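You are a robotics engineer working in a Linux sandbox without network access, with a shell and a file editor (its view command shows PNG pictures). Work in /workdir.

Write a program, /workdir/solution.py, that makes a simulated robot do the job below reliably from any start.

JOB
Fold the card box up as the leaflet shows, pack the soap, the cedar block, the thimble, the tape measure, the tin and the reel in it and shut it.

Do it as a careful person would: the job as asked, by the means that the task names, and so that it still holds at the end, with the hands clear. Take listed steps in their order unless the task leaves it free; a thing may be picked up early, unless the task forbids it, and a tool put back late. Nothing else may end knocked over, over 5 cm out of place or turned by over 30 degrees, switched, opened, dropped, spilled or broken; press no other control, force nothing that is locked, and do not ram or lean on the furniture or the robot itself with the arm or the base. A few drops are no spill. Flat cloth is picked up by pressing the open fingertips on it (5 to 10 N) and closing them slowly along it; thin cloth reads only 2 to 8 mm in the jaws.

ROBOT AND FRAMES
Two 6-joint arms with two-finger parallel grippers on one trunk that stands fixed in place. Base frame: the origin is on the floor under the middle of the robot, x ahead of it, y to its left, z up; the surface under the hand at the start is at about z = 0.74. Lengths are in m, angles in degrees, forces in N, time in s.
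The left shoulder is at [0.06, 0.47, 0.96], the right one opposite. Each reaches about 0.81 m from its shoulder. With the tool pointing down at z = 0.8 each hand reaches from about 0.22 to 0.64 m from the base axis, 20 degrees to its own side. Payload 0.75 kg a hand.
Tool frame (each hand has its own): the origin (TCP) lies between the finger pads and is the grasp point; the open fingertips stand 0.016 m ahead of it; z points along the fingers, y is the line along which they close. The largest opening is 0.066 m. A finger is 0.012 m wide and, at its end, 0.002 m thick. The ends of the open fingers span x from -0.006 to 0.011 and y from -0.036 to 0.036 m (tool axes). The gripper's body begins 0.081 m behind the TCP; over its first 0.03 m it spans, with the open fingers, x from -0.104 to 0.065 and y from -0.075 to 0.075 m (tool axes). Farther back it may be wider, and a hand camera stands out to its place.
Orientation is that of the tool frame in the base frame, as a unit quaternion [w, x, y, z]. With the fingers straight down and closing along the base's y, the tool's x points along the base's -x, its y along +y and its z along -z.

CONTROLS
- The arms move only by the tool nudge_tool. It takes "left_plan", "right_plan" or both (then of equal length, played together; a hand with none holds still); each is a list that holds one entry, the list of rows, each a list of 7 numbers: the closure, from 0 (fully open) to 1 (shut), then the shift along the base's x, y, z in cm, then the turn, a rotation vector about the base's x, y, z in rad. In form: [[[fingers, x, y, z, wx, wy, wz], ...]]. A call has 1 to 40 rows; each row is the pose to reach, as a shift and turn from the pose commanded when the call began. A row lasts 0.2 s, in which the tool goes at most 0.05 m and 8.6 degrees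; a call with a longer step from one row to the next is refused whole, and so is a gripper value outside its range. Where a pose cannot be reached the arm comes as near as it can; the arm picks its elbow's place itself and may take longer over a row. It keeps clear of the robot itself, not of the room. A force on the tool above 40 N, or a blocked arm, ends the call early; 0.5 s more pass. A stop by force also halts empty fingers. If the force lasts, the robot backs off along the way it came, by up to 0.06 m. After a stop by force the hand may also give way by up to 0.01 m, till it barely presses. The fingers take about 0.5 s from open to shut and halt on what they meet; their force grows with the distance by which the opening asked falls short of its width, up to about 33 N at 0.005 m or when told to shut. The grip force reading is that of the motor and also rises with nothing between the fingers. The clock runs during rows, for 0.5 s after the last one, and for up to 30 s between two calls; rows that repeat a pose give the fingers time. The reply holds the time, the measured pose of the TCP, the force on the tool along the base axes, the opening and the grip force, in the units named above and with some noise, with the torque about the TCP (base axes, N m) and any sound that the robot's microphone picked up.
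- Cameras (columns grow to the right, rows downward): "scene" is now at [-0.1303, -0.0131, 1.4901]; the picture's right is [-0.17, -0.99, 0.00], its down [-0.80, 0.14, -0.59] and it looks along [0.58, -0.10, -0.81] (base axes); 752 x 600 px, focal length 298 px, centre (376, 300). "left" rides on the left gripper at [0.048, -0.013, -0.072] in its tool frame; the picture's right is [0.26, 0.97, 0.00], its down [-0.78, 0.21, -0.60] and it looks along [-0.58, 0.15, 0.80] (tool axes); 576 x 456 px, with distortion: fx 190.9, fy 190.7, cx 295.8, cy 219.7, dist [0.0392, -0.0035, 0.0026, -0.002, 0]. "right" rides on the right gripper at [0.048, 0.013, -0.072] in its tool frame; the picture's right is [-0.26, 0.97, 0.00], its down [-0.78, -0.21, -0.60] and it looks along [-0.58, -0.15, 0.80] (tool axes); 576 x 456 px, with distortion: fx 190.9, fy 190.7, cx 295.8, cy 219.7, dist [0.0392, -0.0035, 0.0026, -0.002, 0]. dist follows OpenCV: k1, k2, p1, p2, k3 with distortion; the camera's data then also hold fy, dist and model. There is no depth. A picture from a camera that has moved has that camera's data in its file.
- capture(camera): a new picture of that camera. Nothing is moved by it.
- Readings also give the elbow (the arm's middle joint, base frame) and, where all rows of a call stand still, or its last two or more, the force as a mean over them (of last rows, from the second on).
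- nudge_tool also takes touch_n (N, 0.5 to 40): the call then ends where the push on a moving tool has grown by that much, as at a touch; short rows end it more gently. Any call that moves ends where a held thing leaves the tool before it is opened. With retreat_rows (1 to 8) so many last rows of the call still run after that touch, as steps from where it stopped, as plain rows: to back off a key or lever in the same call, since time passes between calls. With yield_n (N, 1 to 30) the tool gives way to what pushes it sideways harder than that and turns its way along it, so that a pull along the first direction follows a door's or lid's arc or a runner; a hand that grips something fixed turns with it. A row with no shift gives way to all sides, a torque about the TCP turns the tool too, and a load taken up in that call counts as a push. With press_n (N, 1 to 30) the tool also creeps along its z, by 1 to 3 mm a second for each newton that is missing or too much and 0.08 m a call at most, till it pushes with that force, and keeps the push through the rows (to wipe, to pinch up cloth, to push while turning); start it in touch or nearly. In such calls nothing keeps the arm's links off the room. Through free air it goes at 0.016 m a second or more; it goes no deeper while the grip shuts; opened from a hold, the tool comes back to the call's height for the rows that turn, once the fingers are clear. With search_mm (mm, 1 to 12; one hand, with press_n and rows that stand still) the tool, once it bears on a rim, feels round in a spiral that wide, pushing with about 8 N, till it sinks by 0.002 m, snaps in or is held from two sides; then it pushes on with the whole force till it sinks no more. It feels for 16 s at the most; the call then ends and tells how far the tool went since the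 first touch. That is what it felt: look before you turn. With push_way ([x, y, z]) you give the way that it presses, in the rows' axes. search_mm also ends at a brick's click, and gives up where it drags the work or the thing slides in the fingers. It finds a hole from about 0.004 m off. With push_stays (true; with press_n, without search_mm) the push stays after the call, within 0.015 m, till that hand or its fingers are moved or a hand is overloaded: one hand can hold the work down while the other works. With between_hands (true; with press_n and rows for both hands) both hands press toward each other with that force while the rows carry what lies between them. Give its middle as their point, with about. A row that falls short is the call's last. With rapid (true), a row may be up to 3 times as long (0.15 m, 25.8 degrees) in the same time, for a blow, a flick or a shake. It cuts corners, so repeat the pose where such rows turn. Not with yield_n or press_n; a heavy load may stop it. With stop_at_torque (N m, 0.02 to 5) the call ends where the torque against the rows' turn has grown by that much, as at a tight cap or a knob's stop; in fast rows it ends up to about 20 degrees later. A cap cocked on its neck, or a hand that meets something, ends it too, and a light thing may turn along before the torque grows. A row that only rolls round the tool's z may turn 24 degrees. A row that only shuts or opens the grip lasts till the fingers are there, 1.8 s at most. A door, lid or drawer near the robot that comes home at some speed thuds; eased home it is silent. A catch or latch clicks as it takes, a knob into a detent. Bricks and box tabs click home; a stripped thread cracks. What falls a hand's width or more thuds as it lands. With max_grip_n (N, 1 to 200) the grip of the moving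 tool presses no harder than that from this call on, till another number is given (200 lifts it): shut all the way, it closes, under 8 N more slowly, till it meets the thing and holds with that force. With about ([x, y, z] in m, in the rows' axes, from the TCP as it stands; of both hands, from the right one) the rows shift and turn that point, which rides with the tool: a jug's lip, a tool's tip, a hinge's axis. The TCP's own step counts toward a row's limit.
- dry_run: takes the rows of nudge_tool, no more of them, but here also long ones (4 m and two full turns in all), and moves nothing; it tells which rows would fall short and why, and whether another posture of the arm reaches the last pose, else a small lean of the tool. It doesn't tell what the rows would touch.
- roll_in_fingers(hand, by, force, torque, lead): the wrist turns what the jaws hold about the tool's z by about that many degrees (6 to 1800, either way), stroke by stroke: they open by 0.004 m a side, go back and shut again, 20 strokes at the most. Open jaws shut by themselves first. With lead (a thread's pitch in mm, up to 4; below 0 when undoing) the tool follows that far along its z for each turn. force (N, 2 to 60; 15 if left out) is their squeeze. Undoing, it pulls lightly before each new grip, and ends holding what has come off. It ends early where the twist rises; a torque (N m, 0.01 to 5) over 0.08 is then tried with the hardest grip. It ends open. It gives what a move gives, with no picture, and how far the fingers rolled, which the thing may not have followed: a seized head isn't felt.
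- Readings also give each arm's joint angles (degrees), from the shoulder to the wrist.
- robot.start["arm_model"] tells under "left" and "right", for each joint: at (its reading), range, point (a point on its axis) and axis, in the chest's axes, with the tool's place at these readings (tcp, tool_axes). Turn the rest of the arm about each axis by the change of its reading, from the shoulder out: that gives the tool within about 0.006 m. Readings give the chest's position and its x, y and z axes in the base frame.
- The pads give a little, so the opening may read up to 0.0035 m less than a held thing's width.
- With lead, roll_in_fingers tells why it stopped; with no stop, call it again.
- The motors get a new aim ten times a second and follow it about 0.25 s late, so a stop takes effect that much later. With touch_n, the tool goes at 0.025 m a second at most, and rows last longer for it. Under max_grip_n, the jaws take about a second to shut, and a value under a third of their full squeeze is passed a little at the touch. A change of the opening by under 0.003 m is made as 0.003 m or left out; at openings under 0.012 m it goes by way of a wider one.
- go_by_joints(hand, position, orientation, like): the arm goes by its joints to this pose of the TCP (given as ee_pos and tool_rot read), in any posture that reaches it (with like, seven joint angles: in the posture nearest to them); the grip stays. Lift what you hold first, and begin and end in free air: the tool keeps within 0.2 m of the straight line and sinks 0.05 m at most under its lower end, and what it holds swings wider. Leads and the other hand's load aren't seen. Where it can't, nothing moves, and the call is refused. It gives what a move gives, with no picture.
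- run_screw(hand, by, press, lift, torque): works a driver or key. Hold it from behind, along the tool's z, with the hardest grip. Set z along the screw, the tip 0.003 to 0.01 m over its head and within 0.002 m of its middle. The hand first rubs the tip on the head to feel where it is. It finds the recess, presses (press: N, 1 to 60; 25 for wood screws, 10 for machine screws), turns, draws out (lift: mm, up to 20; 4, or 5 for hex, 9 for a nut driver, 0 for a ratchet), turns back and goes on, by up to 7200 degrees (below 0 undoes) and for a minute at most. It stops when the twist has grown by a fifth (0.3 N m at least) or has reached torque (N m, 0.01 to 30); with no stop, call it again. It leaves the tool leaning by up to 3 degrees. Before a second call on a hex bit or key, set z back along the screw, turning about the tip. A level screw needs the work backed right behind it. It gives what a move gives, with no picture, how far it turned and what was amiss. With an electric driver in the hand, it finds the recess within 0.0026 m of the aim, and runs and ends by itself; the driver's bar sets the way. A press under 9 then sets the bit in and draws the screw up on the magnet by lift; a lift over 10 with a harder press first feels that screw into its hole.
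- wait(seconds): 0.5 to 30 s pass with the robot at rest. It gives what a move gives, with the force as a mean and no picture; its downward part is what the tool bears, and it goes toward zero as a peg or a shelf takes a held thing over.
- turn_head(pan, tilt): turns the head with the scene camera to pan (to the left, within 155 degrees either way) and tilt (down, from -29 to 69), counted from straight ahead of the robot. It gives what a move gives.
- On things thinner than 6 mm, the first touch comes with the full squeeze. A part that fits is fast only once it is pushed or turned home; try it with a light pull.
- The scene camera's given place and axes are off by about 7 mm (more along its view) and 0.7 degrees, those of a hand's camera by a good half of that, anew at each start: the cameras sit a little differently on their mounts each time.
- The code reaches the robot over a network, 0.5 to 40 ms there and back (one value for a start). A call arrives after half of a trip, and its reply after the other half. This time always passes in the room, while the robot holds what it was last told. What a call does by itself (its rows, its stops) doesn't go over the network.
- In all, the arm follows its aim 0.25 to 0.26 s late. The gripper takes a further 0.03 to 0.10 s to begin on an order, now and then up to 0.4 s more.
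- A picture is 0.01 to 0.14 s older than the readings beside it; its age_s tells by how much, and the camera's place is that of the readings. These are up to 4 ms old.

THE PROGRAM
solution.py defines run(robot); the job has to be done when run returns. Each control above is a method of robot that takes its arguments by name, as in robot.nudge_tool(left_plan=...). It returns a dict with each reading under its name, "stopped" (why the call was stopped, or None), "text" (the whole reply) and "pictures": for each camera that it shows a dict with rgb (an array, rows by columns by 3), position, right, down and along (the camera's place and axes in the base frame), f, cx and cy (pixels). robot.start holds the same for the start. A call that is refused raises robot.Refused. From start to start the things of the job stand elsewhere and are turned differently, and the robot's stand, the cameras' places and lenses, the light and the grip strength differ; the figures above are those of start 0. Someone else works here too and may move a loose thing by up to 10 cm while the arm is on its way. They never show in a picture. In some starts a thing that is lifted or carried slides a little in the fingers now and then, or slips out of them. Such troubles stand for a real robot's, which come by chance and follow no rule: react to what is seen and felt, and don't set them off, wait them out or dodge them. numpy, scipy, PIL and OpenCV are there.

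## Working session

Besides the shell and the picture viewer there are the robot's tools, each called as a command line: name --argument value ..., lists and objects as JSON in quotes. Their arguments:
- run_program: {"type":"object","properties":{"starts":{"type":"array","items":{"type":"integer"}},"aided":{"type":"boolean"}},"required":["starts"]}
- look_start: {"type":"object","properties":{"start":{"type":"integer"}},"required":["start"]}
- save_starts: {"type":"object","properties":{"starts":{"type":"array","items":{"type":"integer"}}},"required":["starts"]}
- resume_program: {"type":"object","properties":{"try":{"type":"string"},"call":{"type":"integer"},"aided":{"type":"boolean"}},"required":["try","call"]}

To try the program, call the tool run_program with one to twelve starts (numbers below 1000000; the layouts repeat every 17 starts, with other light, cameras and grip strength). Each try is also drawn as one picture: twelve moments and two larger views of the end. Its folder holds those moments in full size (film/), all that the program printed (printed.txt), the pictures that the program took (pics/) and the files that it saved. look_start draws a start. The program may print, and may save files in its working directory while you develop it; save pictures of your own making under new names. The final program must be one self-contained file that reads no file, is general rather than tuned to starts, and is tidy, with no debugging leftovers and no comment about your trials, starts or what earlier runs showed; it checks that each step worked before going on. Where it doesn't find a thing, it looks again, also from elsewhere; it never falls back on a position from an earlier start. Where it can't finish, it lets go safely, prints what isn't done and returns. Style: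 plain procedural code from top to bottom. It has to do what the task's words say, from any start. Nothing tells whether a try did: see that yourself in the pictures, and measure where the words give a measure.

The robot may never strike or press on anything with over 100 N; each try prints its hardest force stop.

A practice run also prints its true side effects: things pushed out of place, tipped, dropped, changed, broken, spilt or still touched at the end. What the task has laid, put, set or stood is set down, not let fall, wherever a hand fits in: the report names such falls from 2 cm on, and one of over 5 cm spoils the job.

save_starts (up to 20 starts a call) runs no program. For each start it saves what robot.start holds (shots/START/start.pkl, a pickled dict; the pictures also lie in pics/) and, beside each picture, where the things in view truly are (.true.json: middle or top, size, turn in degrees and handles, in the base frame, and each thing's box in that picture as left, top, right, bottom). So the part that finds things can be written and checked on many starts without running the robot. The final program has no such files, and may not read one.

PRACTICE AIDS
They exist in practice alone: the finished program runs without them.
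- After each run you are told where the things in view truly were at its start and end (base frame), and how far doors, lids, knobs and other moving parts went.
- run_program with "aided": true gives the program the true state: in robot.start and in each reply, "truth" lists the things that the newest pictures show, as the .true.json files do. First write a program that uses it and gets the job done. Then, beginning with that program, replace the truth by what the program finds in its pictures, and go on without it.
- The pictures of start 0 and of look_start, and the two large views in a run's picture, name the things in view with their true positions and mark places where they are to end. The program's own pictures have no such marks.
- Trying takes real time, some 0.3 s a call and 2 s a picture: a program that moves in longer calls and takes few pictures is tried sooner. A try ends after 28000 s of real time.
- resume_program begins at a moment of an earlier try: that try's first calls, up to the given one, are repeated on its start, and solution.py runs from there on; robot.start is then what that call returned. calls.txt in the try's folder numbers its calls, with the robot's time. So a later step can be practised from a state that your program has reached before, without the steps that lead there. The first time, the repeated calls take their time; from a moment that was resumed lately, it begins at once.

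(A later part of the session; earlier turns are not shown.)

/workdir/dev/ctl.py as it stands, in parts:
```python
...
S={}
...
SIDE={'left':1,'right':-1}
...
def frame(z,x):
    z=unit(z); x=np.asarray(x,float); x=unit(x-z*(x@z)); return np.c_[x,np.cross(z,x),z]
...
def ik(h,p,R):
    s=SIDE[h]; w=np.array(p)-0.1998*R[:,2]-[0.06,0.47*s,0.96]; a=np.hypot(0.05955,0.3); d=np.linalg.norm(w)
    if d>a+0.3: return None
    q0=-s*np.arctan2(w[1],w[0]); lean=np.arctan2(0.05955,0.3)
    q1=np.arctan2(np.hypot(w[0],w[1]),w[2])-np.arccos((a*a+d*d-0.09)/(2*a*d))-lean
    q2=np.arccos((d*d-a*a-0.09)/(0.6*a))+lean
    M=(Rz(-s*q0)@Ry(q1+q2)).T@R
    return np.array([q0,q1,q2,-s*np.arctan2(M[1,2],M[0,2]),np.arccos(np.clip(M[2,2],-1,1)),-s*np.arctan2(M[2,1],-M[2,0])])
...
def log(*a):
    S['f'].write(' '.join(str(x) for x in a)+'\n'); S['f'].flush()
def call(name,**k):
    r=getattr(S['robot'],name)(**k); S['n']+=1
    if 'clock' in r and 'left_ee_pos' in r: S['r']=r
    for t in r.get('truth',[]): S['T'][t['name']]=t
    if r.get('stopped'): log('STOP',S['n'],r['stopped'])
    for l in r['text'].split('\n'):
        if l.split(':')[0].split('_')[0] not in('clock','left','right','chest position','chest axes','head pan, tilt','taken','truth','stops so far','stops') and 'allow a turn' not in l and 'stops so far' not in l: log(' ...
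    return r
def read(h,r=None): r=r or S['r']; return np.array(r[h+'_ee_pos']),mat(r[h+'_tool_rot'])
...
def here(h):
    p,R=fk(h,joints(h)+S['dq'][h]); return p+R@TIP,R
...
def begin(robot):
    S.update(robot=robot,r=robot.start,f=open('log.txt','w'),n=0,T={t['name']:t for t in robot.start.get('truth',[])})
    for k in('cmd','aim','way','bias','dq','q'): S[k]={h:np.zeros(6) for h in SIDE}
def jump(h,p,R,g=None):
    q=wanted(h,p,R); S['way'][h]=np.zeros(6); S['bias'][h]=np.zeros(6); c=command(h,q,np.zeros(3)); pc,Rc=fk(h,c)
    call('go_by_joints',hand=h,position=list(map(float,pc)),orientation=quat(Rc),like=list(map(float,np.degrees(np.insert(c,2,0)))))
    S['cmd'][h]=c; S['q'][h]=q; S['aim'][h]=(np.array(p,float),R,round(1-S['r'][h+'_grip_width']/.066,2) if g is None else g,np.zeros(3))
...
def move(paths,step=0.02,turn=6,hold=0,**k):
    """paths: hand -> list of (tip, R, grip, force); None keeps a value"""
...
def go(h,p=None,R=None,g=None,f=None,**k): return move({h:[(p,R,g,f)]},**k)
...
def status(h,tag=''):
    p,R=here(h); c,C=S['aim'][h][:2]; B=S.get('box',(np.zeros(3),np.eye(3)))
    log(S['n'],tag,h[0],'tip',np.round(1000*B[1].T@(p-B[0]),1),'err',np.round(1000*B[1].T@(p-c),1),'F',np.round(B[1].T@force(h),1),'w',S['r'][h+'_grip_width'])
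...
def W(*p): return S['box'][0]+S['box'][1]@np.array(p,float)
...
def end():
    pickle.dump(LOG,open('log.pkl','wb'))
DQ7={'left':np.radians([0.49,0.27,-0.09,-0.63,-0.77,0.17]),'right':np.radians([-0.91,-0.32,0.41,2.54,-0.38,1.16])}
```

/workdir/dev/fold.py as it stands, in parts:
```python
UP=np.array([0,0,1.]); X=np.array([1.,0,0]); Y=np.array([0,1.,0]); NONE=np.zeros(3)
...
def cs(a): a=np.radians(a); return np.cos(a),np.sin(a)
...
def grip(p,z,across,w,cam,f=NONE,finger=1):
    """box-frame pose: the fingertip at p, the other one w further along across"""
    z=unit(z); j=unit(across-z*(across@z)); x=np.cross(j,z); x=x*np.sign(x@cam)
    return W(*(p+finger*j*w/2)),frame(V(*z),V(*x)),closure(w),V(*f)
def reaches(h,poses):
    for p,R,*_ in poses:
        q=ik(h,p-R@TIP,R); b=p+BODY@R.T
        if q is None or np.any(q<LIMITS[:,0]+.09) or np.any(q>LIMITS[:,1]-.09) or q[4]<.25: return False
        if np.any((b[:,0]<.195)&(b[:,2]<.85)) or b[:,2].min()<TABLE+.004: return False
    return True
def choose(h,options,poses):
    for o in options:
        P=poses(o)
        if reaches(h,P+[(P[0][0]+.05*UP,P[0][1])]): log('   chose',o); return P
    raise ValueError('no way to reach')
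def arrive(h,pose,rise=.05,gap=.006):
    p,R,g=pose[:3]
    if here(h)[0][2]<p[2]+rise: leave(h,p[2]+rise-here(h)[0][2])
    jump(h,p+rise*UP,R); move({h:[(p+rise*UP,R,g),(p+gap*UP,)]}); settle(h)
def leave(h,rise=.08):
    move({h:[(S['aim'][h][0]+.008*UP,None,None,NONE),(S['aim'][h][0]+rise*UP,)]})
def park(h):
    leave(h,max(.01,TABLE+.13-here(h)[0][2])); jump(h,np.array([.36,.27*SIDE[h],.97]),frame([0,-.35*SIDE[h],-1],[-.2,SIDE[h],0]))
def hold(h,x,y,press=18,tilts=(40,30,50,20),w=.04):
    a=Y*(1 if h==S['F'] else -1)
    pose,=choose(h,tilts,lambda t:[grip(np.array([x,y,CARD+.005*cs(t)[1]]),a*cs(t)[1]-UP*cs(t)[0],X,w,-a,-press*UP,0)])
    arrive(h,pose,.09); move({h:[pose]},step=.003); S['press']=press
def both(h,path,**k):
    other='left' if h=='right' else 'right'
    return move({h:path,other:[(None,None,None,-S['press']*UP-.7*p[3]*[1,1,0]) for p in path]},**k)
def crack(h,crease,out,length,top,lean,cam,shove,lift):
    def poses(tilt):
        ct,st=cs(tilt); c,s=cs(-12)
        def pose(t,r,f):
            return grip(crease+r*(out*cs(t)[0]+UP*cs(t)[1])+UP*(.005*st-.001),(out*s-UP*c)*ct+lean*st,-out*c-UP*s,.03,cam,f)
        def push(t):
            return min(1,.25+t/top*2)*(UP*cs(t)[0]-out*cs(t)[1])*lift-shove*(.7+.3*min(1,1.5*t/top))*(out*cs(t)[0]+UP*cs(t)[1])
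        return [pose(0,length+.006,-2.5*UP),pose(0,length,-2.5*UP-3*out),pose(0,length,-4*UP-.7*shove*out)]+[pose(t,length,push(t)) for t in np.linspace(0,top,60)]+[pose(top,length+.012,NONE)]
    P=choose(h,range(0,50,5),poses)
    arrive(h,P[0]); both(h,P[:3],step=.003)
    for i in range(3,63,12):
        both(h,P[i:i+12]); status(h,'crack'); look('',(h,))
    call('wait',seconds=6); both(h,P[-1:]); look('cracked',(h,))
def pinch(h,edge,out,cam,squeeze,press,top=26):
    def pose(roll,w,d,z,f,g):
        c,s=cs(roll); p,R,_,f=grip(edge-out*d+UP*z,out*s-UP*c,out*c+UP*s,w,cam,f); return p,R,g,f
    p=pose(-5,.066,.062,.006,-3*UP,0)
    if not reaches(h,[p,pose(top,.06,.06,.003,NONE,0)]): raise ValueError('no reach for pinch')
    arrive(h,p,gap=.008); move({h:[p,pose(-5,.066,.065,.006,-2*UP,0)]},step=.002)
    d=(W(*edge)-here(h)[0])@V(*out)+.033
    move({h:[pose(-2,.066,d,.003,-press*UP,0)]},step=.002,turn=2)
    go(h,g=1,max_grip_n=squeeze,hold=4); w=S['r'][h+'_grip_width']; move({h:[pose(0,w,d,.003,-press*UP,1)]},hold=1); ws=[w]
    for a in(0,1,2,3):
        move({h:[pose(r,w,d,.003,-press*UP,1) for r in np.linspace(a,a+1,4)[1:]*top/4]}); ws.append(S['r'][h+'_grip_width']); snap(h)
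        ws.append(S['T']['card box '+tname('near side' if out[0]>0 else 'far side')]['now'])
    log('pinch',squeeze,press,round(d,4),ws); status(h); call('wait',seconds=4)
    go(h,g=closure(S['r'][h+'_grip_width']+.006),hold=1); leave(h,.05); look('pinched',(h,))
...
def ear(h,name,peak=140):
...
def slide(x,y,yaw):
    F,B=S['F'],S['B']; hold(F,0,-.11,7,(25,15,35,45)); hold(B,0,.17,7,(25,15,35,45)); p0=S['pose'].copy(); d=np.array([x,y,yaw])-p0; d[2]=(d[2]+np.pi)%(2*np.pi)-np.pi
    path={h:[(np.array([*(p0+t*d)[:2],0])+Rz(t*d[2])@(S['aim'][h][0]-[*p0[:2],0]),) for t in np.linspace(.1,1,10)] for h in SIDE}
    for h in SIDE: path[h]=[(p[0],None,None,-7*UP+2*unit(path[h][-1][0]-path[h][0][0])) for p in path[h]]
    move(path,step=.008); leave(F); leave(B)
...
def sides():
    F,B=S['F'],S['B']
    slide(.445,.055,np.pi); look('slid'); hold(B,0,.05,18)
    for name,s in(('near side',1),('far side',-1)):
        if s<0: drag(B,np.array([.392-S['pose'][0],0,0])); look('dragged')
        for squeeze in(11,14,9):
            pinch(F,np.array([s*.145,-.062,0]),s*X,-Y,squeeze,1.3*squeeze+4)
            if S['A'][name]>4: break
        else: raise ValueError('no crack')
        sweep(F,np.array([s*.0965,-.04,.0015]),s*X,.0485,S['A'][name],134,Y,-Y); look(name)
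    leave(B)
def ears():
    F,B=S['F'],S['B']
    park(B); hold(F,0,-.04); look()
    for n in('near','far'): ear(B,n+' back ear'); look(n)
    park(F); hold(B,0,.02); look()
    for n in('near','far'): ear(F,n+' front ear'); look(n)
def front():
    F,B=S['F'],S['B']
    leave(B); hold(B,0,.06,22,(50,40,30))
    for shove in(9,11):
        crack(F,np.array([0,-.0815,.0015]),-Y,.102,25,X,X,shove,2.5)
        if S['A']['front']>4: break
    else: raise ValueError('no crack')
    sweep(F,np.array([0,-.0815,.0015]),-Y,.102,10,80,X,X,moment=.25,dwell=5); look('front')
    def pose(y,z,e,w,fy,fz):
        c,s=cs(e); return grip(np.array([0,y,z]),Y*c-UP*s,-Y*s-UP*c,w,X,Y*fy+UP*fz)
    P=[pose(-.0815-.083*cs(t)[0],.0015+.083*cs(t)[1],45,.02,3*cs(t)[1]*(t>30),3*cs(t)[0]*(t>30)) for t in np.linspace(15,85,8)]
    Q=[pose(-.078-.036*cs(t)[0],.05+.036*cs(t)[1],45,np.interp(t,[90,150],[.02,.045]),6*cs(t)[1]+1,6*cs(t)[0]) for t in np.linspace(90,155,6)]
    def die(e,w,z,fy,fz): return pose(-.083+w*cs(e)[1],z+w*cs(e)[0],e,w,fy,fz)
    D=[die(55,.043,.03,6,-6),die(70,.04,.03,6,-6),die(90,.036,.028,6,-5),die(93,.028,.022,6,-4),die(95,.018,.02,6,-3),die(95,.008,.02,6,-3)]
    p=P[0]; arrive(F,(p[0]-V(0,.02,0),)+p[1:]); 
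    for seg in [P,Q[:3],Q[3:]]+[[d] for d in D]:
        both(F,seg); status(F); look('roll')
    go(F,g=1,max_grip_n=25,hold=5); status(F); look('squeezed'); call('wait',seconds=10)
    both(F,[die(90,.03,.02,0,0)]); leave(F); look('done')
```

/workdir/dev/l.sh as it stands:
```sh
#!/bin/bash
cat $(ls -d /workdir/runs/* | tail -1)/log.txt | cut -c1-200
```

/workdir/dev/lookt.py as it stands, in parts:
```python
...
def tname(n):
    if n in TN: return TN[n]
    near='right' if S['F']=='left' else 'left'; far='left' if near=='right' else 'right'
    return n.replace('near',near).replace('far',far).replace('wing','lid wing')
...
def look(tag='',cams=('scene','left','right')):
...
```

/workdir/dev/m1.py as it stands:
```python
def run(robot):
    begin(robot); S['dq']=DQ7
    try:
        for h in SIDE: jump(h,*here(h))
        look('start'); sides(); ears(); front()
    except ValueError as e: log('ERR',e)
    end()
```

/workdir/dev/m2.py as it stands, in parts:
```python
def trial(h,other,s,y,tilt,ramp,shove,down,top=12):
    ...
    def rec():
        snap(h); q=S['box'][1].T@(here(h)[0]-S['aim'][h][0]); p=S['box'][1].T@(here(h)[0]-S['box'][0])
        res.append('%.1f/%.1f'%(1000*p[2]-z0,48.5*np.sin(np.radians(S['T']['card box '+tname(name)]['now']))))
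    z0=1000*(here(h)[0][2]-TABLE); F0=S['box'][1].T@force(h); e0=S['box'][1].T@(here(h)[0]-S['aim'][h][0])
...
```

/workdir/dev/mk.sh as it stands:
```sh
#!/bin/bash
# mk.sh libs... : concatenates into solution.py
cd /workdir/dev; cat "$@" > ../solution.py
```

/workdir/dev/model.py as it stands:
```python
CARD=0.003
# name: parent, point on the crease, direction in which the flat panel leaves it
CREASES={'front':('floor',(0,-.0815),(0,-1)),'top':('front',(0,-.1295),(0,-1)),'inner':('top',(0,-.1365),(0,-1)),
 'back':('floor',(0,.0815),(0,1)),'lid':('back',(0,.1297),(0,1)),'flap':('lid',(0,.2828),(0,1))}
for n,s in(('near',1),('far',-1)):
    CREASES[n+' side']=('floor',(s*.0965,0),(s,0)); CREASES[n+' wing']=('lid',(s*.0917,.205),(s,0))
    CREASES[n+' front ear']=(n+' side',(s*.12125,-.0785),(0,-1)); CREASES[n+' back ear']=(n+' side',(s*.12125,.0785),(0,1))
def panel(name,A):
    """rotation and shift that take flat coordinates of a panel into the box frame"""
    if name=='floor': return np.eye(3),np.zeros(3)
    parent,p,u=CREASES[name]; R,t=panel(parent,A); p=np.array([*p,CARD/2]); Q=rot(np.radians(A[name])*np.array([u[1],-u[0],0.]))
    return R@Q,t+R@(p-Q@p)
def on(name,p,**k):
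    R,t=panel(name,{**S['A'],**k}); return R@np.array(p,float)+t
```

run_program --starts '[7]' --aided true

```text
start 7: the program ran to its end; ended at 90 s after 64 calls; force stops 0; side effects: care box is still touched; picture: runs/031_start7/film.png
truly, at the start (base frame, m): card box middle [0.451, 0.01, 0.741], turned -174.0 degrees; soap middle [0.57, 0.316, 0.75], turned -145.0 degrees; card box inside top [0.451, 0.009, 0.743], turned -174.0 degrees; cedar block middle [0.404, -0.362, 0.749], turned -159.0 degrees; thimble middle [0.612, -0.432, 0.751], turned -69.0 degrees; tape measure middle [0.283, -0.286, 0.748], turned -47.0 degrees; tin middle [0.456, 0.268, 0.749], turned 136.0 degrees; reel middle [0.378, 0.354, 0.752], turned -112.0 degrees; card box inner wall middle [0.434, 0.17, 0.741], turned to 0.0 degrees (shut 90.0, open 0.0); card box wall top middle [0.437, 0.143, 0.741], turned to -0.0 degrees (shut 90.0, open 0.0); card box front wall middle [0.44, 0.116, 0.741], turned to -0.0 degrees (shut 90.0, open 0.0); card box right front ear middle [0.32, 0.104, 0.741], turned to -0.0 degrees (shut 90.0, open 0.0); card box right side middle [0.331, -0.003, 0.741], turned to 0.0 degrees (shut 90.0, open 0.0); card box left front ear middle [0.559, 0.13, 0.741], turned to -0.0 degrees (shut 90.0, open 0.0); card box right back ear middle [0.343, -0.107, 0.741], turned to 0.0 degrees (shut 90.0, open 0.0); card box left side middle [0.571, 0.024, 0.741], turned to 0.0 degrees (shut 90.0, open 0.0)
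truly, at the end (base frame, m): card box middle [0.402, 0.05, 0.741], turned -179.0 degrees; soap middle [0.57, 0.316, 0.75], turned -145.0 degrees; card box inside top [0.402, 0.048, 0.743], turned -179.0 degrees; cedar block middle [0.404, -0.362, 0.749], turned -159.0 degrees; thimble middle [0.612, -0.432, 0.751], turned -69.0 degrees; tape measure middle [0.283, -0.286, 0.748], turned -47.0 degrees; tin middle [0.456, 0.268, 0.749], turned 136.0 degrees; reel middle [0.378, 0.354, 0.752], turned -112.0 degrees; card box back wall middle [0.404, -0.056, 0.742], turned to 0.0 degrees (shut 90.0, open 0.0); card box right back ear middle [0.303, -0.057, 0.765], turned to -1.4 degrees (shut 90.0, open 0.0); card box right side middle [0.301, 0.048, 0.765], turned to 79.9 degrees (shut 90.0, open 0.0); card box right front ear middle [0.298, 0.155, 0.765], turned to -1.3 degrees (shut 90.0, open 0.0); card box left back ear middle [0.525, -0.052, 0.742], turned to 0.0 degrees (shut 90.0, open 0.0); card box left side middle [0.522, 0.053, 0.742], turned to 0.0 degrees (shut 90.0, open 0.0); card box lid middle [0.407, -0.156, 0.742], turned to -0.0 degrees (shut 90.0, open 0.0); card box front wall middle [0.399, 0.156, 0.742], turned to 0.0 degrees (shut 90.0, open 0.0)
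truly, parts that move: card box inner wall turns from 90 (shut) to 0 (open) degrees: 0 at the start, 0 to 0 on the way, -0 at the end; card box wall top turns from 90 (shut) to 0 (open) degrees: -0 at the start, -0 to 0.1 on the way, 0.1 at the end; card box front wall turns from 90 (shut) to 0 (open) degrees: -0 at the start, -0 to -0 on the way, 0 at the end; card box right front ear turns from 90 (shut) to 0 (open) degrees: -0 at the start, -1.4 to -0 on the way, -1.3 at the end; card box right side turns from 90 (shut) to 0 (open) degrees: 0 at the start, 0 to 134.9 on the way, 79.9 at the end; card box left front ear turns from 90 (shut) to 0 (open) degrees: -0 at the start, -0 to -0 on the way, 0 at the end; card box right back ear turns from 90 (shut) to 0 (open) degrees: 0 at the start, -1.4 to 0 on the way, -1.4 at the end; card box left side turns from 90 (shut) to 0 (open) degrees: 0 at the start, 0 to 0 on the way, 0 at the end
```

```bash
/workdir/dev/l.sh | grep -v chose
```

```text
5 start |  | 0.4510 0.0102 -173.8 0.741 0
24 slid |  | 0.4462 0.0502 -177.5 0.742 0
pinch 11 18.3 0.0622 [0.0611, 0.0603, 10.5, 0.0599, 18.5, 0.0411, 5.0, 0.0178, 5.0]
43  l tip [101.7 -67.7   6.5] err [-8.6 -5.7 -9.9] F [-1.6  0.9  6.5] w 0.0178
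47 pinched | nS 4 | 0.4463 0.0507 -177.3 0.741 0
53 swept l tip [ 48.9 -37.8  33.7] err [-3.8  2.2  2.9] F [ 3.6 -0.7  3.2] w 0.0303
55 peak | nS 135 | 0.4481 0.0508 -177.9 0.741 0
60 near side | nS 80 | 0.4481 0.0507 -178.0 0.741 0
64 dragged | nS 80 | 0.4019 0.0504 -178.6 0.741 0
ERR no reach for pinch
```

```bash
cd /workdir; cat > /tmp/t.py <<'E'
exec(open('dev/ctl.py').read())
for z in(.743,.76,.79):
  print(z,[(d,round(np.degrees(ik('left',np.array([.06+d,.47,z+.016]),frame([0,0,-1],[-1,0,0]))[1]),1)) for d in(.55,.56,.57,.58,.585,.59,.595,.6)])
E
python3 /tmp/t.py
```

```text
0.743 [(0.55, np.float64(54.4)), (0.56, np.float64(56.7)), (0.57, np.float64(59.3)), (0.58, np.float64(62.3)), (0.585, np.float64(64.0)), (0.59, np.float64(65.9)), (0.595, np.float64(68.1)), (0.6, np.float64(71.0))]
0.76 [(0.55, np.float64(52.6)), (0.56, np.float64(55.0)), (0.57, np.float64(57.6)), (0.58, np.float64(60.7)), (0.585, np.float64(62.4)), (0.59, np.float64(64.3)), (0.595, np.float64(66.6)), (0.6, np.float64(69.5))]
0.79 [(0.55, np.float64(49.9)), (0.56, np.float64(52.4)), (0.57, np.float64(55.1)), (0.58, np.float64(58.2)), (0.585, np.float64(60.0)), (0.59, np.float64(62.1)), (0.595, np.float64(64.5)), (0.6, np.float64(67.8))]
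```

```bash
cd /workdir; python3 - <<'E'
s=open('dev/fold.py').read()
s=s.replace("""        c,s=cs(roll); p,R,_,f=grip(edge-out*d+UP*z,out*s-UP*c,out*c+UP*s,w,cam,f); return p,R,g,f
    p=pose(-5,.066,.062,.006,-3*UP,0)
    if not reaches(h,[p,pose(top,.06,.06,.003,NONE,0)]): raise ValueError('no reach for pinch')
""","""        c,s=cs(roll); p,R,_,f=grip(edge-out*d+UP*(z+.005*cs(tilt)[1]),(out*s-UP*c)*cs(tilt)[0]-cam*cs(tilt)[1],out*c+UP*s,w,cam,f); return p,R,g,f
    for tilt in(0,3,6,9,12):
        p=pose(-5,.066,.062,.006,-3*UP,0)
        if reaches(h,[p,pose(top,.06,.06,.003,NONE,0)]): break
    else: raise ValueError('no reach for pinch')
""").replace("log('pinch',squeeze","log('pinch',tilt,squeeze").replace("for squeeze in(11,14,9)","for squeeze in(14,11,16)").replace(".392-S['pose'][0],0,0",".38-S['pose'][0],.005,0")
s=s.replace("if S['A'][name]>4: break","if S['A'][name]>3: break").replace("LIMITS[:,1]-.09)","LIMITS[:,1]-.08)")
open('dev/fold.py','w').write(s)
E
dev/mk.sh ctl.py model.py lookt.py fold.py m1.py
```

```text
(no output)
```

run_program --starts '[7]' --aided true

```text
start 7: the program ran to its end; ended at 364 s after 228 calls; force stops 0; side effects: care box is still touched; picture: runs/032_start7/film.png
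truly, at the start (base frame, m): card box middle [0.451, 0.01, 0.741], turned -174.0 degrees; soap middle [0.57, 0.316, 0.75], turned -145.0 degrees; card box inside top [0.451, 0.009, 0.743], turned -174.0 degrees; cedar block middle [0.404, -0.362, 0.749], turned -159.0 degrees; thimble middle [0.612, -0.432, 0.751], turned -69.0 degrees; tape measure middle [0.283, -0.286, 0.748], turned -47.0 degrees; tin middle [0.456, 0.268, 0.749], turned 136.0 degrees; reel middle [0.378, 0.354, 0.752], turned -112.0 degrees; card box inner wall middle [0.434, 0.17, 0.741], turned to 0.0 degrees (shut 90.0, open 0.0); card box wall top middle [0.437, 0.143, 0.741], turned to -0.0 degrees (shut 90.0, open 0.0); card box front wall middle [0.44, 0.116, 0.741], turned to -0.0 degrees (shut 90.0, open 0.0); card box right front ear middle [0.32, 0.104, 0.741], turned to -0.0 degrees (shut 90.0, open 0.0); card box right side middle [0.331, -0.003, 0.741], turned to 0.0 degrees (shut 90.0, open 0.0); card box left front ear middle [0.559, 0.13, 0.741], turned to -0.0 degrees (shut 90.0, open 0.0); card box right back ear middle [0.343, -0.107, 0.741], turned to 0.0 degrees (shut 90.0, open 0.0); card box left side middle [0.571, 0.024, 0.741], turned to 0.0 degrees (shut 90.0, open 0.0)
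truly, at the end (base frame, m): card box middle [0.376, 0.056, 0.741], turned -172.0 degrees; soap middle [0.57, 0.316, 0.75], turned -145.0 degrees; card box inside top [0.376, 0.055, 0.743], turned -172.0 degrees; cedar block middle [0.404, -0.362, 0.749], turned -159.0 degrees; tape measure middle [0.283, -0.286, 0.748], turned -47.0 degrees; tin middle [0.456, 0.271, 0.749], turned 133.0 degrees; reel middle [0.378, 0.354, 0.752], turned -112.0 degrees; card box back wall middle [0.39, -0.049, 0.742], turned to 0.0 degrees (shut 90.0, open 0.0); card box inner wall middle [0.355, 0.215, 0.746], turned to -0.9 degrees (shut 90.0, open 0.0); card box wall top middle [0.359, 0.188, 0.742], turned to 7.2 degrees (shut 90.0, open 0.0); card box front wall middle [0.362, 0.161, 0.742], turned to 0.5 degrees (shut 90.0, open 0.0); card box left back ear middle [0.489, -0.035, 0.765], turned to 3.1 degrees (shut 90.0, open 0.0); card box right back ear middle [0.29, -0.061, 0.765], turned to -0.2 degrees (shut 90.0, open 0.0); card box left side middle [0.477, 0.07, 0.765], turned to 78.7 degrees (shut 90.0, open 0.0); card box right side middle [0.277, 0.043, 0.765], turned to 80.4 degrees (shut 90.0, open 0.0); card box left front ear middle [0.462, 0.176, 0.765], turned to 0.0 degrees (shut 90.0, open 0.0)
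truly, parts that move: card box inner wall turns from 90 (shut) to 0 (open) degrees: 0 at the start, -0.9 to 13.4 on the way, -0.9 at the end; card box wall top turns from 90 (shut) to 0 (open) degrees: -0 at the start, -0.1 to 19.6 on the way, 7.2 at the end; card box front wall turns from 90 (shut) to 0 (open) degrees: -0 at the start, -1.6 to 2.3 on the way, 0.5 at the end; card box right front ear turns from 90 (shut) to 0 (open) degrees: -0 at the start, -2.3 to 0.5 on the way, 0.5 at the end; card box right side turns from 90 (shut) to 0 (open) degrees: 0 at the start, 0 to 135.5 on the way, 80.4 at the end; card box left front ear turns from 90 (shut) to 0 (open) degrees: -0 at the start, -0.6 to 13.5 on the way, 0 at the end; card box right back ear turns from 90 (shut) to 0 (open) degrees: 0 at the start, -2.3 to 0.3 on the way, -0.2 at the end; card box left side turns from 90 (shut) to 0 (open) degrees: 0 at the start, 0 to 132.7 on the way, 78.7 at the end
```

```bash
/workdir/dev/l.sh | grep -v chose
```

```text
5 start |  | 0.4510 0.0102 -173.8 0.741 0
23 slid |  | 0.4453 0.0507 -177.2 0.742 0
pinch 0 14 22.2 0.0591 [0.0573, 0.057, 10.3, 0.0562, 17.1, 0.0318, 4.8, 0.0, 2.2]
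46  l tip [103.7 -69.7   2.5] err [ -8.   -7.7 -13.1] F [-2.9  1.3  8.2] w 0.0
50 pinched | nS 4 | 0.4457 0.0517 -176.8 0.741 0
55 swept l tip [ 50.  -39.6  33.4] err [-2.7  0.4  2.2] F [ 3.5 -1.   3.9] w 0.0303
57 peak | nS 136; nFE -2; nBE -2 | 0.4470 0.0517 -177.3 0.741 0
62 near side | nS 80 | 0.4469 0.0517 -177.4 0.741 0
66 dragged | nS 80 | 0.3897 0.0547 -178.4 0.741 0
pinch 0 14 22.2 0.0643 [0.0636, 0.0629, 11.4, 0.0229, 1.3, 0.0, 1.3, 0.0, 1.3]
81  l tip [-90.5 -61.3   1.4] err [ 18.8   0.7 -15.6] F [ 2.4  1.4 11.5] w 0.0
85 pinched | nS 80 | 0.3902 0.0543 -179.0 0.741 0
pinch 0 11 18.3 0.0635 [0.0644, 0.0636, 12.9, 0.0629, 21.4, 0.0514, 14.7, 0.0, 8.4]
100  l tip [-95.  -64.9   2. ] err [ 15.4  -2.9 -15.1] F [ 0.4 -0.5  0.1] w 0.0
104 pinched | nS 80; fS 8 | 0.3869 0.0547 -177.9 0.741 0
109 swept l tip [-52.1 -41.7  33.8] err [ 0.6 -1.7  0.6] F [-3.9 -1.1  2.2] w 0.0303
111 peak | nS 80; fS 133 | 0.3842 0.0556 -176.6 0.741 0
116 far side | nS 80; fS 79 | 0.3842 0.0553 -176.6 0.741 0
125  | nS 80; fS 79 | 0.3830 0.0547 -176.6 0.741 0
129 ear r tip [76.5 52.2 36.3] err [ 5.2 -2.7 -0.5] F [2.3 4.3 0.6] w 0.0
131 peak | nS 80; fS 79 | 0.3838 0.0548 -176.5 0.741 0
136 near | nS 80; fS 79 | 0.3839 0.0548 -176.4 0.741 0
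143 ear r tip [-96.8  80.4  43.6] err [-24.7  25.5   6.1] F [ 4.  14.   5.4] w 0.0
145 peak | nS 80; fS 99; fBE 14 | 0.3860 0.0567 -175.0 0.742 0
150 far | nS 80; fS 79; fBE 4 | 0.3854 0.0559 -175.3 0.741 0
161  | nS 80; fS 79; fBE 4 | 0.3840 0.0573 -175.1 0.741 0
166 ear l tip [ 75.5 -51.4  36.3] err [ 4.4  3.4 -0.4] F [ 0.9 -2.1  0. ] w 0.0
168 peak | nS 80; fS 79; fBE 4? | 0.3849 0.0580 -175.1 0.741 0
173 near | nS 80; fS 79; fBE 4 | 0.3850 0.0581 -175.1 0.741 0
179 ear l tip [-93.6 -81.3  41.6] err [-21.5 -26.4   4.2] F [  1.7 -15.3   8. ] w 0.0
181 peak | nS 80; fS 102; fFE 9; fBE 4? | 0.3868 0.0561 -176.4 0.742 0
186 far | nS 80; fS 79; fBE 3 | 0.3761 0.0630 -172.1 0.741 0
196 crack l tip [   1.8 -155.8   16.7] err [ 1.8 12.7  4.8] F [-0.6 -0.1 -1.6] w 0.03
197  | nS 80; fS 79; fBE 3? | 0.3757 0.0603 -172.0 0.741 0
198 crack l tip [  -0.5 -153.9   26.8] err [ 0.7 16.1  5.9] F [-0.5 -0.4 -1.4] w 0.03
199  | nS 80; fS 79; fBE 3? | 0.3757 0.0603 -172.0 0.741 0
200 crack l tip [   1.7 -151.    35.2] err [ 2.9 17.1  5.5] F [-0.2  0.3 -1.7] w 0.03
201  | nS 80; fS 79; fBE 3? | 0.3757 0.0603 -172.0 0.741 0
202 crack l tip [   2.4 -148.6   43.8] err [ 3.6 16.7  5.5] F [-0.3 -0.3 -2.4] w 0.03
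203  | nS 80; fS 79; fBE 3? | 0.3757 0.0603 -172.0 0.741 0
204 crack l tip [   3.8 -146.    51.5] err [ 5.  15.8  4.8] F [-0.4  0.2 -2. ] w 0.03
205  | nS 80; fS 79; fBE 3? | 0.3757 0.0603 -172.0 0.741 0
208 cracked | nS 80; fS 79; fBE 3? | 0.3757 0.0603 -172.0 0.741 0
216 crack l tip [  -0.  -163.2   12.9] err [-0.   5.3  1. ] F [-0.7 -7.8 -1.5] w 0.0318
217  | front 2; top 4; inner 4; nS 80; fS 79; fBE 3? | 0.3761 0.0588 -172.4 0.741 0
218 crack l tip [   0.3 -160.5   24.1] err [-1.1  8.5  3.2] F [-0.7 -5.9 -2.8] w 0.0311
219  | front 2; top 12; inner 10; nS 80; fS 79; fBE 3? | 0.3767 0.0571 -172.6 0.741 0
220 crack l tip [   1.7 -157.5   33. ] err [-0.6 11.2  3.3] F [-1.9 -4.4 -3.9] w 0.0311
221  | front 2; top 20; inner 13; nS 80; fS 79; fBE 3? | 0.3763 0.0567 -172.5 0.741 0
222 crack l tip [   6.4 -146.2   44.8] err [ 4.7 20.2  6.4] F [-0.8 -0.3 -1.8] w 0.03
223  | top 7; nS 80; fS 79; fBE 3? | 0.3762 0.0560 -172.3 0.741 0
224 crack l tip [   5.6 -143.9   51.9] err [ 4.8 19.7  5.1] F [ 0.1 -1.  -1.5] w 0.03
225  | top 7; nS 80; fS 79; fBE 3? | 0.3762 0.0560 -172.3 0.741 0
228 cracked | top 7; nS 80; fS 79; fBE 3? | 0.3762 0.0560 -172.3 0.741 0
ERR no crack
```

```bash
cd /workdir; grep -n chose runs/032*/log.txt | tr '\n' ' '; ls runs/032*/pics | grep -E '^(12|13|14|16)' | grep png | tr '\n' ' '; cat dev/sheet.py; grep -n "HALF" dev/cal1.py | head -3
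```

```text
2:   chose 25 3:   chose 25 5:   chose 40 9:   chose 10 20:   chose 35 24:   chose 40 26:   chose 0 30:   chose 8 34:   chose 40 36:   chose 0 40:   chose 0 44:   chose 50 45:   chose 0 57:   chose 0 123_left.png 132_left.png 135_scene.png 136_left.png 137_right.png 145_scene.png 146_left.png 147_right.png 169_right.png import sys,glob,os
from PIL import Image, ImageDraw
def last(): return sorted(glob.glob('/workdir/runs/*'))[-1]
# sheet.py run pattern cols scale [crop] [a:b]
run=sys.argv[1]; run=last() if run=='-' else glob.glob(f'/workdir/runs/{run}*')[0]
fs=[f for f in sorted(glob.glob(f'{run}/pics/*{sys.argv[2]}*.png')) if not os.path.basename(f).startswith('000')] if sys.argv[2]!='film' else sorted(glob.glob(f'{run}/film/*.png'))
cols=int(sys.argv[3]); sc=float(sys.argv[4])
crop=tuple(map(int,sys.argv[5].split(','))) if len(sys.argv)>5 and sys.argv[5]!='-' else None
if len(sys.argv)>6:
    fs=eval(f'fs[{sys.argv[6]}]') if ':' in sys.argv[6] else [fs[int(i)] for i in sys.argv[6].split(',')]
ims=[Image.open(f).convert('RGB') for f in fs]
if crop: ims=[i.crop(crop) if 'scene' in f or 'film' in f or sys.argv[2] in('left','right') else i for i,f in zip(ims,fs)]
w,h=int(ims[0].width*sc),int(ims[0].height*sc)
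W=Image.new('RGB',(w*cols,h*((len(ims)+cols-1)//cols)))
for j,(im,f) in enumerate(zip(ims,fs)):
    im=im.resize((w,h),Image.LANCZOS).point(lambda v:255*(v/255)**0.7); ImageDraw.Draw(im).text((3,3),os.path.basename(f)[:-4],fill=(255,255,0)); W.paste(im,(w*(j%cols),h*(j//cols)))
W.save('/workdir/dev/v.png'); print(len(fs),W.size)
6:HALF=[(0,-.1835),(.035,-.1835),(.036,-.186),(.069,-.186),(.070,-.1835),(.090,-.1835),(.0935,-.1365),(.0965,-.1295),(.0965,-.0815),(.0995,-.0785),(.0995,-.1365),(.130,-.1365),(.1415,-.120),(.143,-.0785),(.145,-.0785),(.145,.0785),(.143,.0785),(.142,.116),(.131,.1325),(.0995,.1325),(.0995,.0785),(.0965,.0815),(.0965,.1297),(.0917,.133),(.110,.146),(.124,.163),(.1317,.178),(.1317,.258),(.0917,.275),(.0917,.2828),(.086,.2828),(.075,.322),(0,.322)]
7:def outline(half=HALF,ds=0.003):
23:def fit(p,c,yaw,x0=np.zeros(6),half=HALF,ranges=(30,20,12,8,5,3,3)):
```

```bash
cd /workdir; cat > dev/pv.py <<'E'
import sys,glob,pickle,numpy as np
from PIL import Image, ImageDraw
# pv.py run cols scale n1 n2 ... (call numbers) [c=l,t,r,b]
run=sys.argv[1]; run=sorted(glob.glob('/workdir/runs/*'))[-1] if run=='-' else glob.glob(f'/workdir/runs/{run}*')[0]
L=pickle.load(open(run+'/log.pkl','rb')); cols=int(sys.argv[2]); sc=float(sys.argv[3])
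crop=[tuple(map(int,a[2:].split(','))) for a in sys.argv[4:] if a[:2]=='c=']
ns=[int(a) for a in sys.argv[4:] if a[:2]!='c=']; E=[min(L,key=lambda e:abs(e['n']-n)) for n in ns]
w,h=int(576*sc),int(456*sc); W=Image.new('RGB',(w*cols,h*((len(E)+cols-1)//cols)))
for j,e in enumerate(E):
    im=Image.fromarray(e['pic']['rgb'])
    if e['cam']=='scene': im=im.crop(crop[0] if crop else (210,190,450,380))
    im=im.resize((w,h),Image.LANCZOS).point(lambda v:255*(v/255)**0.75); ImageDraw.Draw(im).text((3,3),f"{e['n']} {e['cam']} {e['tag']}",fill=(255,255,0)); W.paste(im,(w*(j%cols),h*(j//cols)))
W.save('/workdir/dev/v.png')
E
python3 dev/pv.py - 3 .7 131 134 136 145 168 181
```

```text
(no output)
```

View /workdir/dev/v.png

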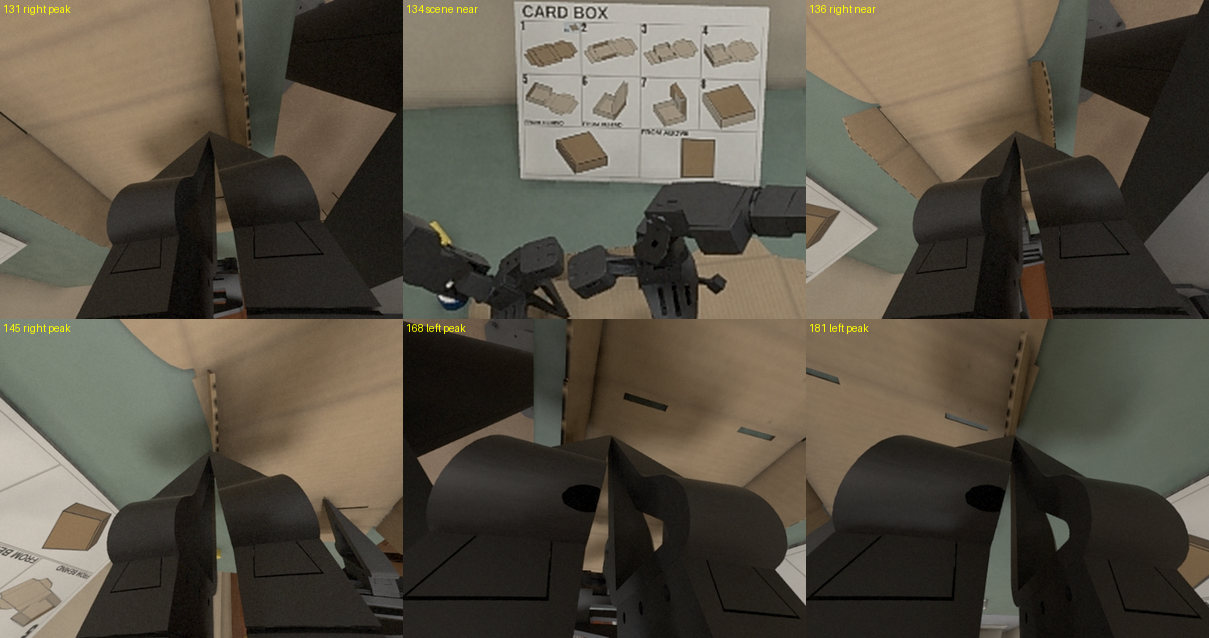

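```bash
cd /workdir; ls runs/024*/ runs/025*/ | head -20; for r in runs/024* runs/025*; do grep -A14 "^def ear(" $r/solution.py 2>/dev/null; done | head -40; grep -n "ear" dev/e*.py | head; python3 - <<'E'
exec(open('dev/ctl.py').read()); exec(open('dev/model.py').read())
A={n:0 for n in CREASES}; A['near side']=80
for t in(-15,0,13,40,70,100,140):
    A['near back ear']=t; R,p=panel('near back ear',A); print(t,R@[.127,.0785+.038,-.007]+p,R[:,2])
E
```

```text
runs/024_start7/:
calls.txt
film
film.png
log.pkl
log.txt
pics
printed.txt
solution.py

runs/025_start7/:
calls.txt
film
film.png
log.pkl
log.txt
pics
printed.txt
solution.py
def ear(h,name,peak=130):
    side=name.split()[0]+' side'; _,(x,y),(_,v)=CREASES[name]; s=np.sign(x)
    toward=unit(S['box'][1].T@(W(s*.09,y,0)-[.06,.47*SIDE[h],TABLE])); z=unit(.45*toward+.15*Y*-v-UP)
    def pose(t,f):
        R,p=panel(name,{**S['A'],name:t})
        return grip(R@[s*.127,y+v*.038,-.007]+p,z,X,0,Y*v,R[:,2]*f)
    t0=S['A'][name]-15; arrive(h,pose(t0,0))
    move({h:[pose(t0,0)]+[pose(t,1.5) for t in np.linspace(t0+15,peak,12)]}); status(h,'ear'); look('peak',(h,))
    move({h:[pose(t,0) for t in np.linspace(peak-15,peak-60,4)]}); leave(h,.05)
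def slide(x,y,yaw):
    F,B=S['F'],S['B']; hold(F,0,-.11,7,25); hold(B,0,.17,7,25); p0=S['pose'].copy(); d=np.array([x,y,yaw])-p0; d[2]=(d[2]+np.pi)%(2*np.pi)-np.pi
    path={h:[(np.array([*(p0+t*d)[:2],0])+Rz(t*d[2])@(S['aim'][h][0]-[*p0[:2],0]),) for t in np.linspace(.1,1,10)] for h in SIDE}
    for h in SIDE: path[h]=[(p[0],None,None,-7*UP+2*unit(path[h][-1][0]-path[h][0][0])) for p in path[h]]
    move(path,step=.008); leave(F); leave(B)
def sides():
def ear(h,name,peak=140):
    side=name.split()[0]+' side'; _,(x,y),(_,v)=CREASES[name]; s=np.sign(x)
    toward=unit(S['box'][1].T@(W(s*.09,y,0)-[.06,.47*SIDE[h],TABLE])); z=unit(.45*toward+.15*Y*-v-UP)
    def pose(t,f):
        R,p=panel(name,{**S['A'],name:t})
        return grip(R@[s*.127,y+v*.038,-.007]+p,z,X,0,Y*v,R[:,2]*f)
    t0=S['A'][name]-15; arrive(h,pose(t0,0))
    move({h:[pose(t0,0)]+[pose(t,1.5) for t in np.linspace(t0+15,peak,12)]}); status(h,'ear'); call('wait',seconds=14); look('peak',(h,))
    move({h:[pose(t,0) for t in np.linspace(peak-15,peak-60,4)]}); leave(h,.05)
def slide(x,y,yaw):
    F,B=S['F'],S['B']; hold(F,0,-.11,7,25); hold(B,0,.17,7,25); p0=S['pose'].copy(); d=np.array([x,y,yaw])-p0; d[2]=(d[2]+np.pi)%(2*np.pi)-np.pi
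    path={h:[(np.array([*(p0+t*d)[:2],0])+Rz(t*d[2])@(S['aim'][h][0]-[*p0[:2],0]),) for t in np.linspace(.1,1,10)] for h in SIDE}
    for h in SIDE: path[h]=[(p[0],None,None,-7*UP+2*unit(path[h][-1][0]-path[h][0][0])) for p in path[h]]
    move(path,step=.008); leave(F); leave(B)
def sides():
-15 [0.1196 0.113  0.0284] [-0.9513  0.2588  0.1677]
0 [0.1102 0.1165 0.0301] [-0.9848  0.      0.1736]
13 [0.1015 0.1174 0.0316] [-0.9596 -0.225   0.1692]
40 [0.0842 0.1131 0.0346] [-0.7544 -0.6428  0.133 ]
70 [0.0695 0.0995 0.0372] [-0.3368 -0.9397  0.0594]
100 [0.0635 0.0803 0.0383] [ 0.171  -0.9848 -0.0302]
140 [0.0713 0.0549 0.0369] [ 0.7544 -0.6428 -0.133 ]
```

```bash
cd /workdir; sed -n 116,132p runs/032*/calls.txt | cut -c1-150; grep -n "ear\|peak" runs/025*/log.txt | tail -14 | cut -c1-170
```

```text
116 184.8 s capture
117 187.1 s nudge_tool
118 188.4 s nudge_tool
119 189.8 s go_by_joints
120 191.2 s go_by_joints
121 192.9 s nudge_tool
122 194.6 s nudge_tool
123 194.6 s capture
124 194.6 s capture
125 194.6 s capture
126 196.1 s go_by_joints
127 197.6 s nudge_tool
128 198.3 s nudge_tool
129 201.4 s nudge_tool
130 213.9 s wait
131 213.9 s capture
132 215.2 s nudge_tool
18:103 pinch | near side 80; near front ear -1?; near back ear -1 | 0.4242 0.0470 -169.7 0.741 0
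21:119 pinch | near side 80; near front ear -1?; near back ear -1; far back ear 1 | 0.4210 0.0478 -167.1 0.741 0
23:131 peak | near side 80; near front ear -1?; near back ear -1 | 0.4210 0.0480 -166.2 0.741 0
24:136 far side | near side 80; near front ear -1?; near back ear -1 | 0.4210 0.0480 -166.2 0.741 0
26:143 ear l tip [ 78.8 -56.3  47.5] err [ 7.5 -1.5 10.6] F [ 1.7 -3.1  0.9] w 0.0
27:145 peak | near side 80; near back ear -1 | 0.4212 0.0480 -166.2 0.741 0
28:150 near | near side 80; near back ear -1 | 0.4212 0.0480 -166.2 0.741 0
29:157 ear l tip [-124.   -53.2   30.2] err [ 3.   1.6 -2.3] F [ 2.4 -2.9  0.8] w 0.0
30:159 peak | near side 80; near back ear -1 | 0.4237 0.0464 -167.3 0.741 0
31:164 far | near side 80; near back ear -1 | 0.4238 0.0464 -167.3 0.741 0
32:175  | near side 80; near back ear -1 | 0.4220 0.0439 -167.4 0.741 0
33:182 ear r tip [72.3 54.7 36.5] err [ 1.2 -0.2 -0.2] F [1.7 2.9 1.8] w 0.0
34:184 peak | near side 79; near back ear 145 | 0.4221 0.0438 -167.3 0.741 0
35:189 near | near side 77; near back ear 86 | 0.4221 0.0438 -167.3 0.741 0
```

```bash
cd /workdir
python3 - <<'E'
s=open('dev/fold.py').read()
a=s.index('def crack('); b=s.index('def pinch(')
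s=s[:a]+s[b:]
s=s.replace("def pinch(h,edge,out,cam,squeeze,press,top=26):","def pinch(h,name,edge,out,cam,squeeze,press,top=26):").replace("tname('near side' if out[0]>0 else 'far side')","tname(name)").replace("pinch(F,np.array","pinch(F,name,np.array").replace("for squeeze in(14,11,16)","for squeeze in(10,8,12)")
a=s.index('def ear('); b=s.index('def slide(')
s=s[:a]+'''def ear(h,name,peak=145):
    _,(x,y),(_,v)=CREASES[name]; s=np.sign(x)
    def poses(tilt):
        def pose(t,f):
            R,p=panel(name,{**S['A'],name:t})
            return grip(R@[s*.113,y+v*.04,-.002]+p,-Y*v*cs(tilt)[1]-UP*cs(tilt)[0]-.14*s*X,-s*X,.04,Y*v,R[:,2]*f)
        t0=S['A'][name]
        return [pose(t0-25,0)]+[pose(t,1.5) for t in np.linspace(t0,peak,20)]+[pose(t,0) for t in np.linspace(peak-15,peak-70,4)]
    P=choose(h,(30,35,40,25,20),poses)
    arrive(h,P[0],.06); move({h:P[:-4]}); status(h,'ear'); call('wait',seconds=12); look('peak',(h,)); move({h:P[-4:]}); leave(h,.06)
'''+s[b:]
a=s.index('def ears(')
s=s[:a]+'''def ears():
    F,B=S['F'],S['B']
    park(B); hold(F,0,-.06,14); look()
    for n in('near','far'): ear(B,n+' back ear'); look(n)
    park(F); hold(B,0,.06,18); look()
    for n in('near','far'): ear(F,n+' front ear'); look(n)
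def front():
    F,B=S['F'],S['B']
    for squeeze in(8,6,10):
        pinch(F,'top',np.array([0,-.1835,0]),-Y,X,squeeze,1.3*squeeze+4,36)
        if S['A']['top']+S['A']['inner']>6: break
    else: raise ValueError('no crack')
    def pose(y,z,e,w,fy=0,fz=0,finger=1):
        c,s=cs(e); return grip(np.array([0,y,z]),Y*c-UP*s,Y*s+UP*c,w,-Y,Y*fy+UP*fz,finger)
    P=[pose(-.195,.002,45,.02,0,-1),pose(-.165,.002,45,.02,2,-1),pose(-.138,.003,45,.02,3,-1)]
    arrive(F,P[0]); both(F,P,step=.004); status(F); look('under',(F,))
    both(F,[pose(-.14,.007,45,0,1,0)],hold=4,max_grip_n=20); status(F); look('gripped',(F,))
    def up(t):
        e=np.interp(t,[0,40,92],[45,55,92]); c,s=cs(t)
        return pose(-.0815-.048*c-.01*cs(e)[0],.0015+.048*s+.01*cs(e)[1],e,0,5*s,5*c)
    for a in(0,30,60):
        both(F,[up(t) for t in np.linspace(a+4,a+32,8)]); status(F); look('up',(F,))
    call('wait',seconds=10); both(F,[up(t) for t in(80,70)]); go(F,g=.5,f=NONE,hold=3); leave(F,.07); look('front up')
def roll():
    F,B=S['F'],S['B']
    def pose(y,z,e,w,fy,fz):
        c,s=cs(e); return grip(np.array([0,y,z]),Y*c-UP*s,-Y*s-UP*c,w,-Y,Y*fy+UP*fz)
    P=[pose(-.0815-.083*cs(t)[0],.0015+.083*cs(t)[1],45,.02,3*cs(t)[1]*(t>50),3*cs(t)[0]*(t>50)) for t in np.linspace(45,85,5)]
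    Q=[pose(-.078-.036*cs(t)[0],.05+.036*cs(t)[1],45,np.interp(t,[90,150],[.02,.045]),4*cs(t)[1]+1,4*cs(t)[0]) for t in np.linspace(90,155,6)]
    def die(e,w,z,fy,fz): return pose(-.083+w*cs(e)[1],z+w*cs(e)[0],e,w,fy,fz)
    D=[die(55,.043,.03,6,-6),die(70,.04,.03,6,-6),die(90,.036,.028,6,-5),die(93,.028,.022,6,-4),die(95,.018,.02,6,-3),die(95,.008,.02,6,-3)]
    arrive(F,P[0])
    for seg in [P,Q[:3],Q[3:]]+[[d] for d in D]:
        both(F,seg); status(F); look('roll',(F,B))
    go(F,g=1,max_grip_n=25,hold=5); status(F); look('squeezed'); call('wait',seconds=10)
    both(F,[die(90,.03,.02,0,0)]); leave(F); look('done')
'''
open('dev/fold.py','w').write(s)
open('dev/m1.py','w').write('''def run(robot):
    begin(robot); S['dq']=DQ7
    try:
        for h in SIDE: jump(h,*here(h))
        look('start'); ears(); front(); roll()
    except ValueError as e: log('ERR',e)
    end()
''')
E
dev/mk.sh ctl.py model.py lookt.py fold.py m1.py
```

```text
(no output)
```

resume_program --try "032_start7" --call 119 --aided true

```text
start 7: the program ran to its end; ended at 258 s after 49 calls; force stops 0; side effects: care box is still touched; picture: runs/033_start7/film.png
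truly, at the start (base frame, m): card box middle [0.451, 0.01, 0.741], turned -174.0 degrees; soap middle [0.57, 0.316, 0.75], turned -145.0 degrees; card box inside top [0.451, 0.009, 0.743], turned -174.0 degrees; cedar block middle [0.404, -0.362, 0.749], turned -159.0 degrees; thimble middle [0.612, -0.432, 0.751], turned -69.0 degrees; tape measure middle [0.283, -0.286, 0.748], turned -47.0 degrees; tin middle [0.456, 0.268, 0.749], turned 136.0 degrees; reel middle [0.378, 0.354, 0.752], turned -112.0 degrees; card box inner wall middle [0.434, 0.17, 0.741], turned to 0.0 degrees (shut 90.0, open 0.0); card box wall top middle [0.437, 0.143, 0.741], turned to -0.0 degrees (shut 90.0, open 0.0); card box front wall middle [0.44, 0.116, 0.741], turned to -0.0 degrees (shut 90.0, open 0.0); card box right front ear middle [0.32, 0.104, 0.741], turned to -0.0 degrees (shut 90.0, open 0.0); card box right side middle [0.331, -0.003, 0.741], turned to 0.0 degrees (shut 90.0, open 0.0); card box left front ear middle [0.559, 0.13, 0.741], turned to -0.0 degrees (shut 90.0, open 0.0); card box right back ear middle [0.343, -0.107, 0.741], turned to 0.0 degrees (shut 90.0, open 0.0); card box left side middle [0.571, 0.024, 0.741], turned to 0.0 degrees (shut 90.0, open 0.0)
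truly, at the end (base frame, m): card box middle [0.383, 0.054, 0.741], turned -177.0 degrees; soap middle [0.57, 0.316, 0.75], turned -145.0 degrees; card box inside top [0.384, 0.053, 0.743], turned -177.0 degrees; cedar block middle [0.404, -0.362, 0.749], turned -159.0 degrees; thimble middle [0.612, -0.432, 0.751], turned -69.0 degrees; tape measure middle [0.283, -0.286, 0.748], turned -47.0 degrees; tin middle [0.456, 0.268, 0.749], turned 136.0 degrees; reel middle [0.378, 0.354, 0.752], turned -112.0 degrees; card box back wall middle [0.39, -0.051, 0.741], turned to 0.0 degrees (shut 90.0, open 0.0); card box right back ear middle [0.309, -0.029, 0.773], turned to 89.1 degrees (shut 90.0, open 0.0); card box left back ear middle [0.467, -0.02, 0.773], turned to 87.9 degrees (shut 90.0, open 0.0); card box right side middle [0.279, 0.048, 0.764], turned to 69.9 degrees (shut 90.0, open 0.0); card box left side middle [0.488, 0.06, 0.764], turned to 70.3 degrees (shut 90.0, open 0.0); card box lid middle [0.395, -0.152, 0.741], turned to -0.0 degrees (shut 90.0, open 0.0); card box front wall middle [0.377, 0.16, 0.742], turned to 0.1 degrees (shut 90.0, open 0.0); card box right lid wing middle [0.285, -0.161, 0.742], turned to 0.0 degrees (shut 90.0, open 0.0)
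truly, parts that move: card box inner wall turns from 90 (shut) to 0 (open) degrees: 0 at the start, 0 to 0 on the way, -0 at the end; card box wall top turns from 90 (shut) to 0 (open) degrees: -0 at the start, -0 to 0.1 on the way, 0.1 at the end; card box front wall turns from 90 (shut) to 0 (open) degrees: -0 at the start, -0 to 0.1 on the way, 0.1 at the end; card box right front ear turns from 90 (shut) to 0 (open) degrees: -0 at the start, -2.3 to -0 on the way, -1.2 at the end; card box right side turns from 90 (shut) to 0 (open) degrees: 0 at the start, 0 to 135.5 on the way, 69.9 at the end; card box left front ear turns from 90 (shut) to 0 (open) degrees: -0 at the start, -0 to -0 on the way, 0 at the end; card box right back ear turns from 90 (shut) to 0 (open) degrees: 0 at the start, -2.3 to 149.5 on the way, 89.1 at the end; card box left side turns from 90 (shut) to 0 (open) degrees: 0 at the start, 0 to 132.7 on the way, 70.3 at the end
```

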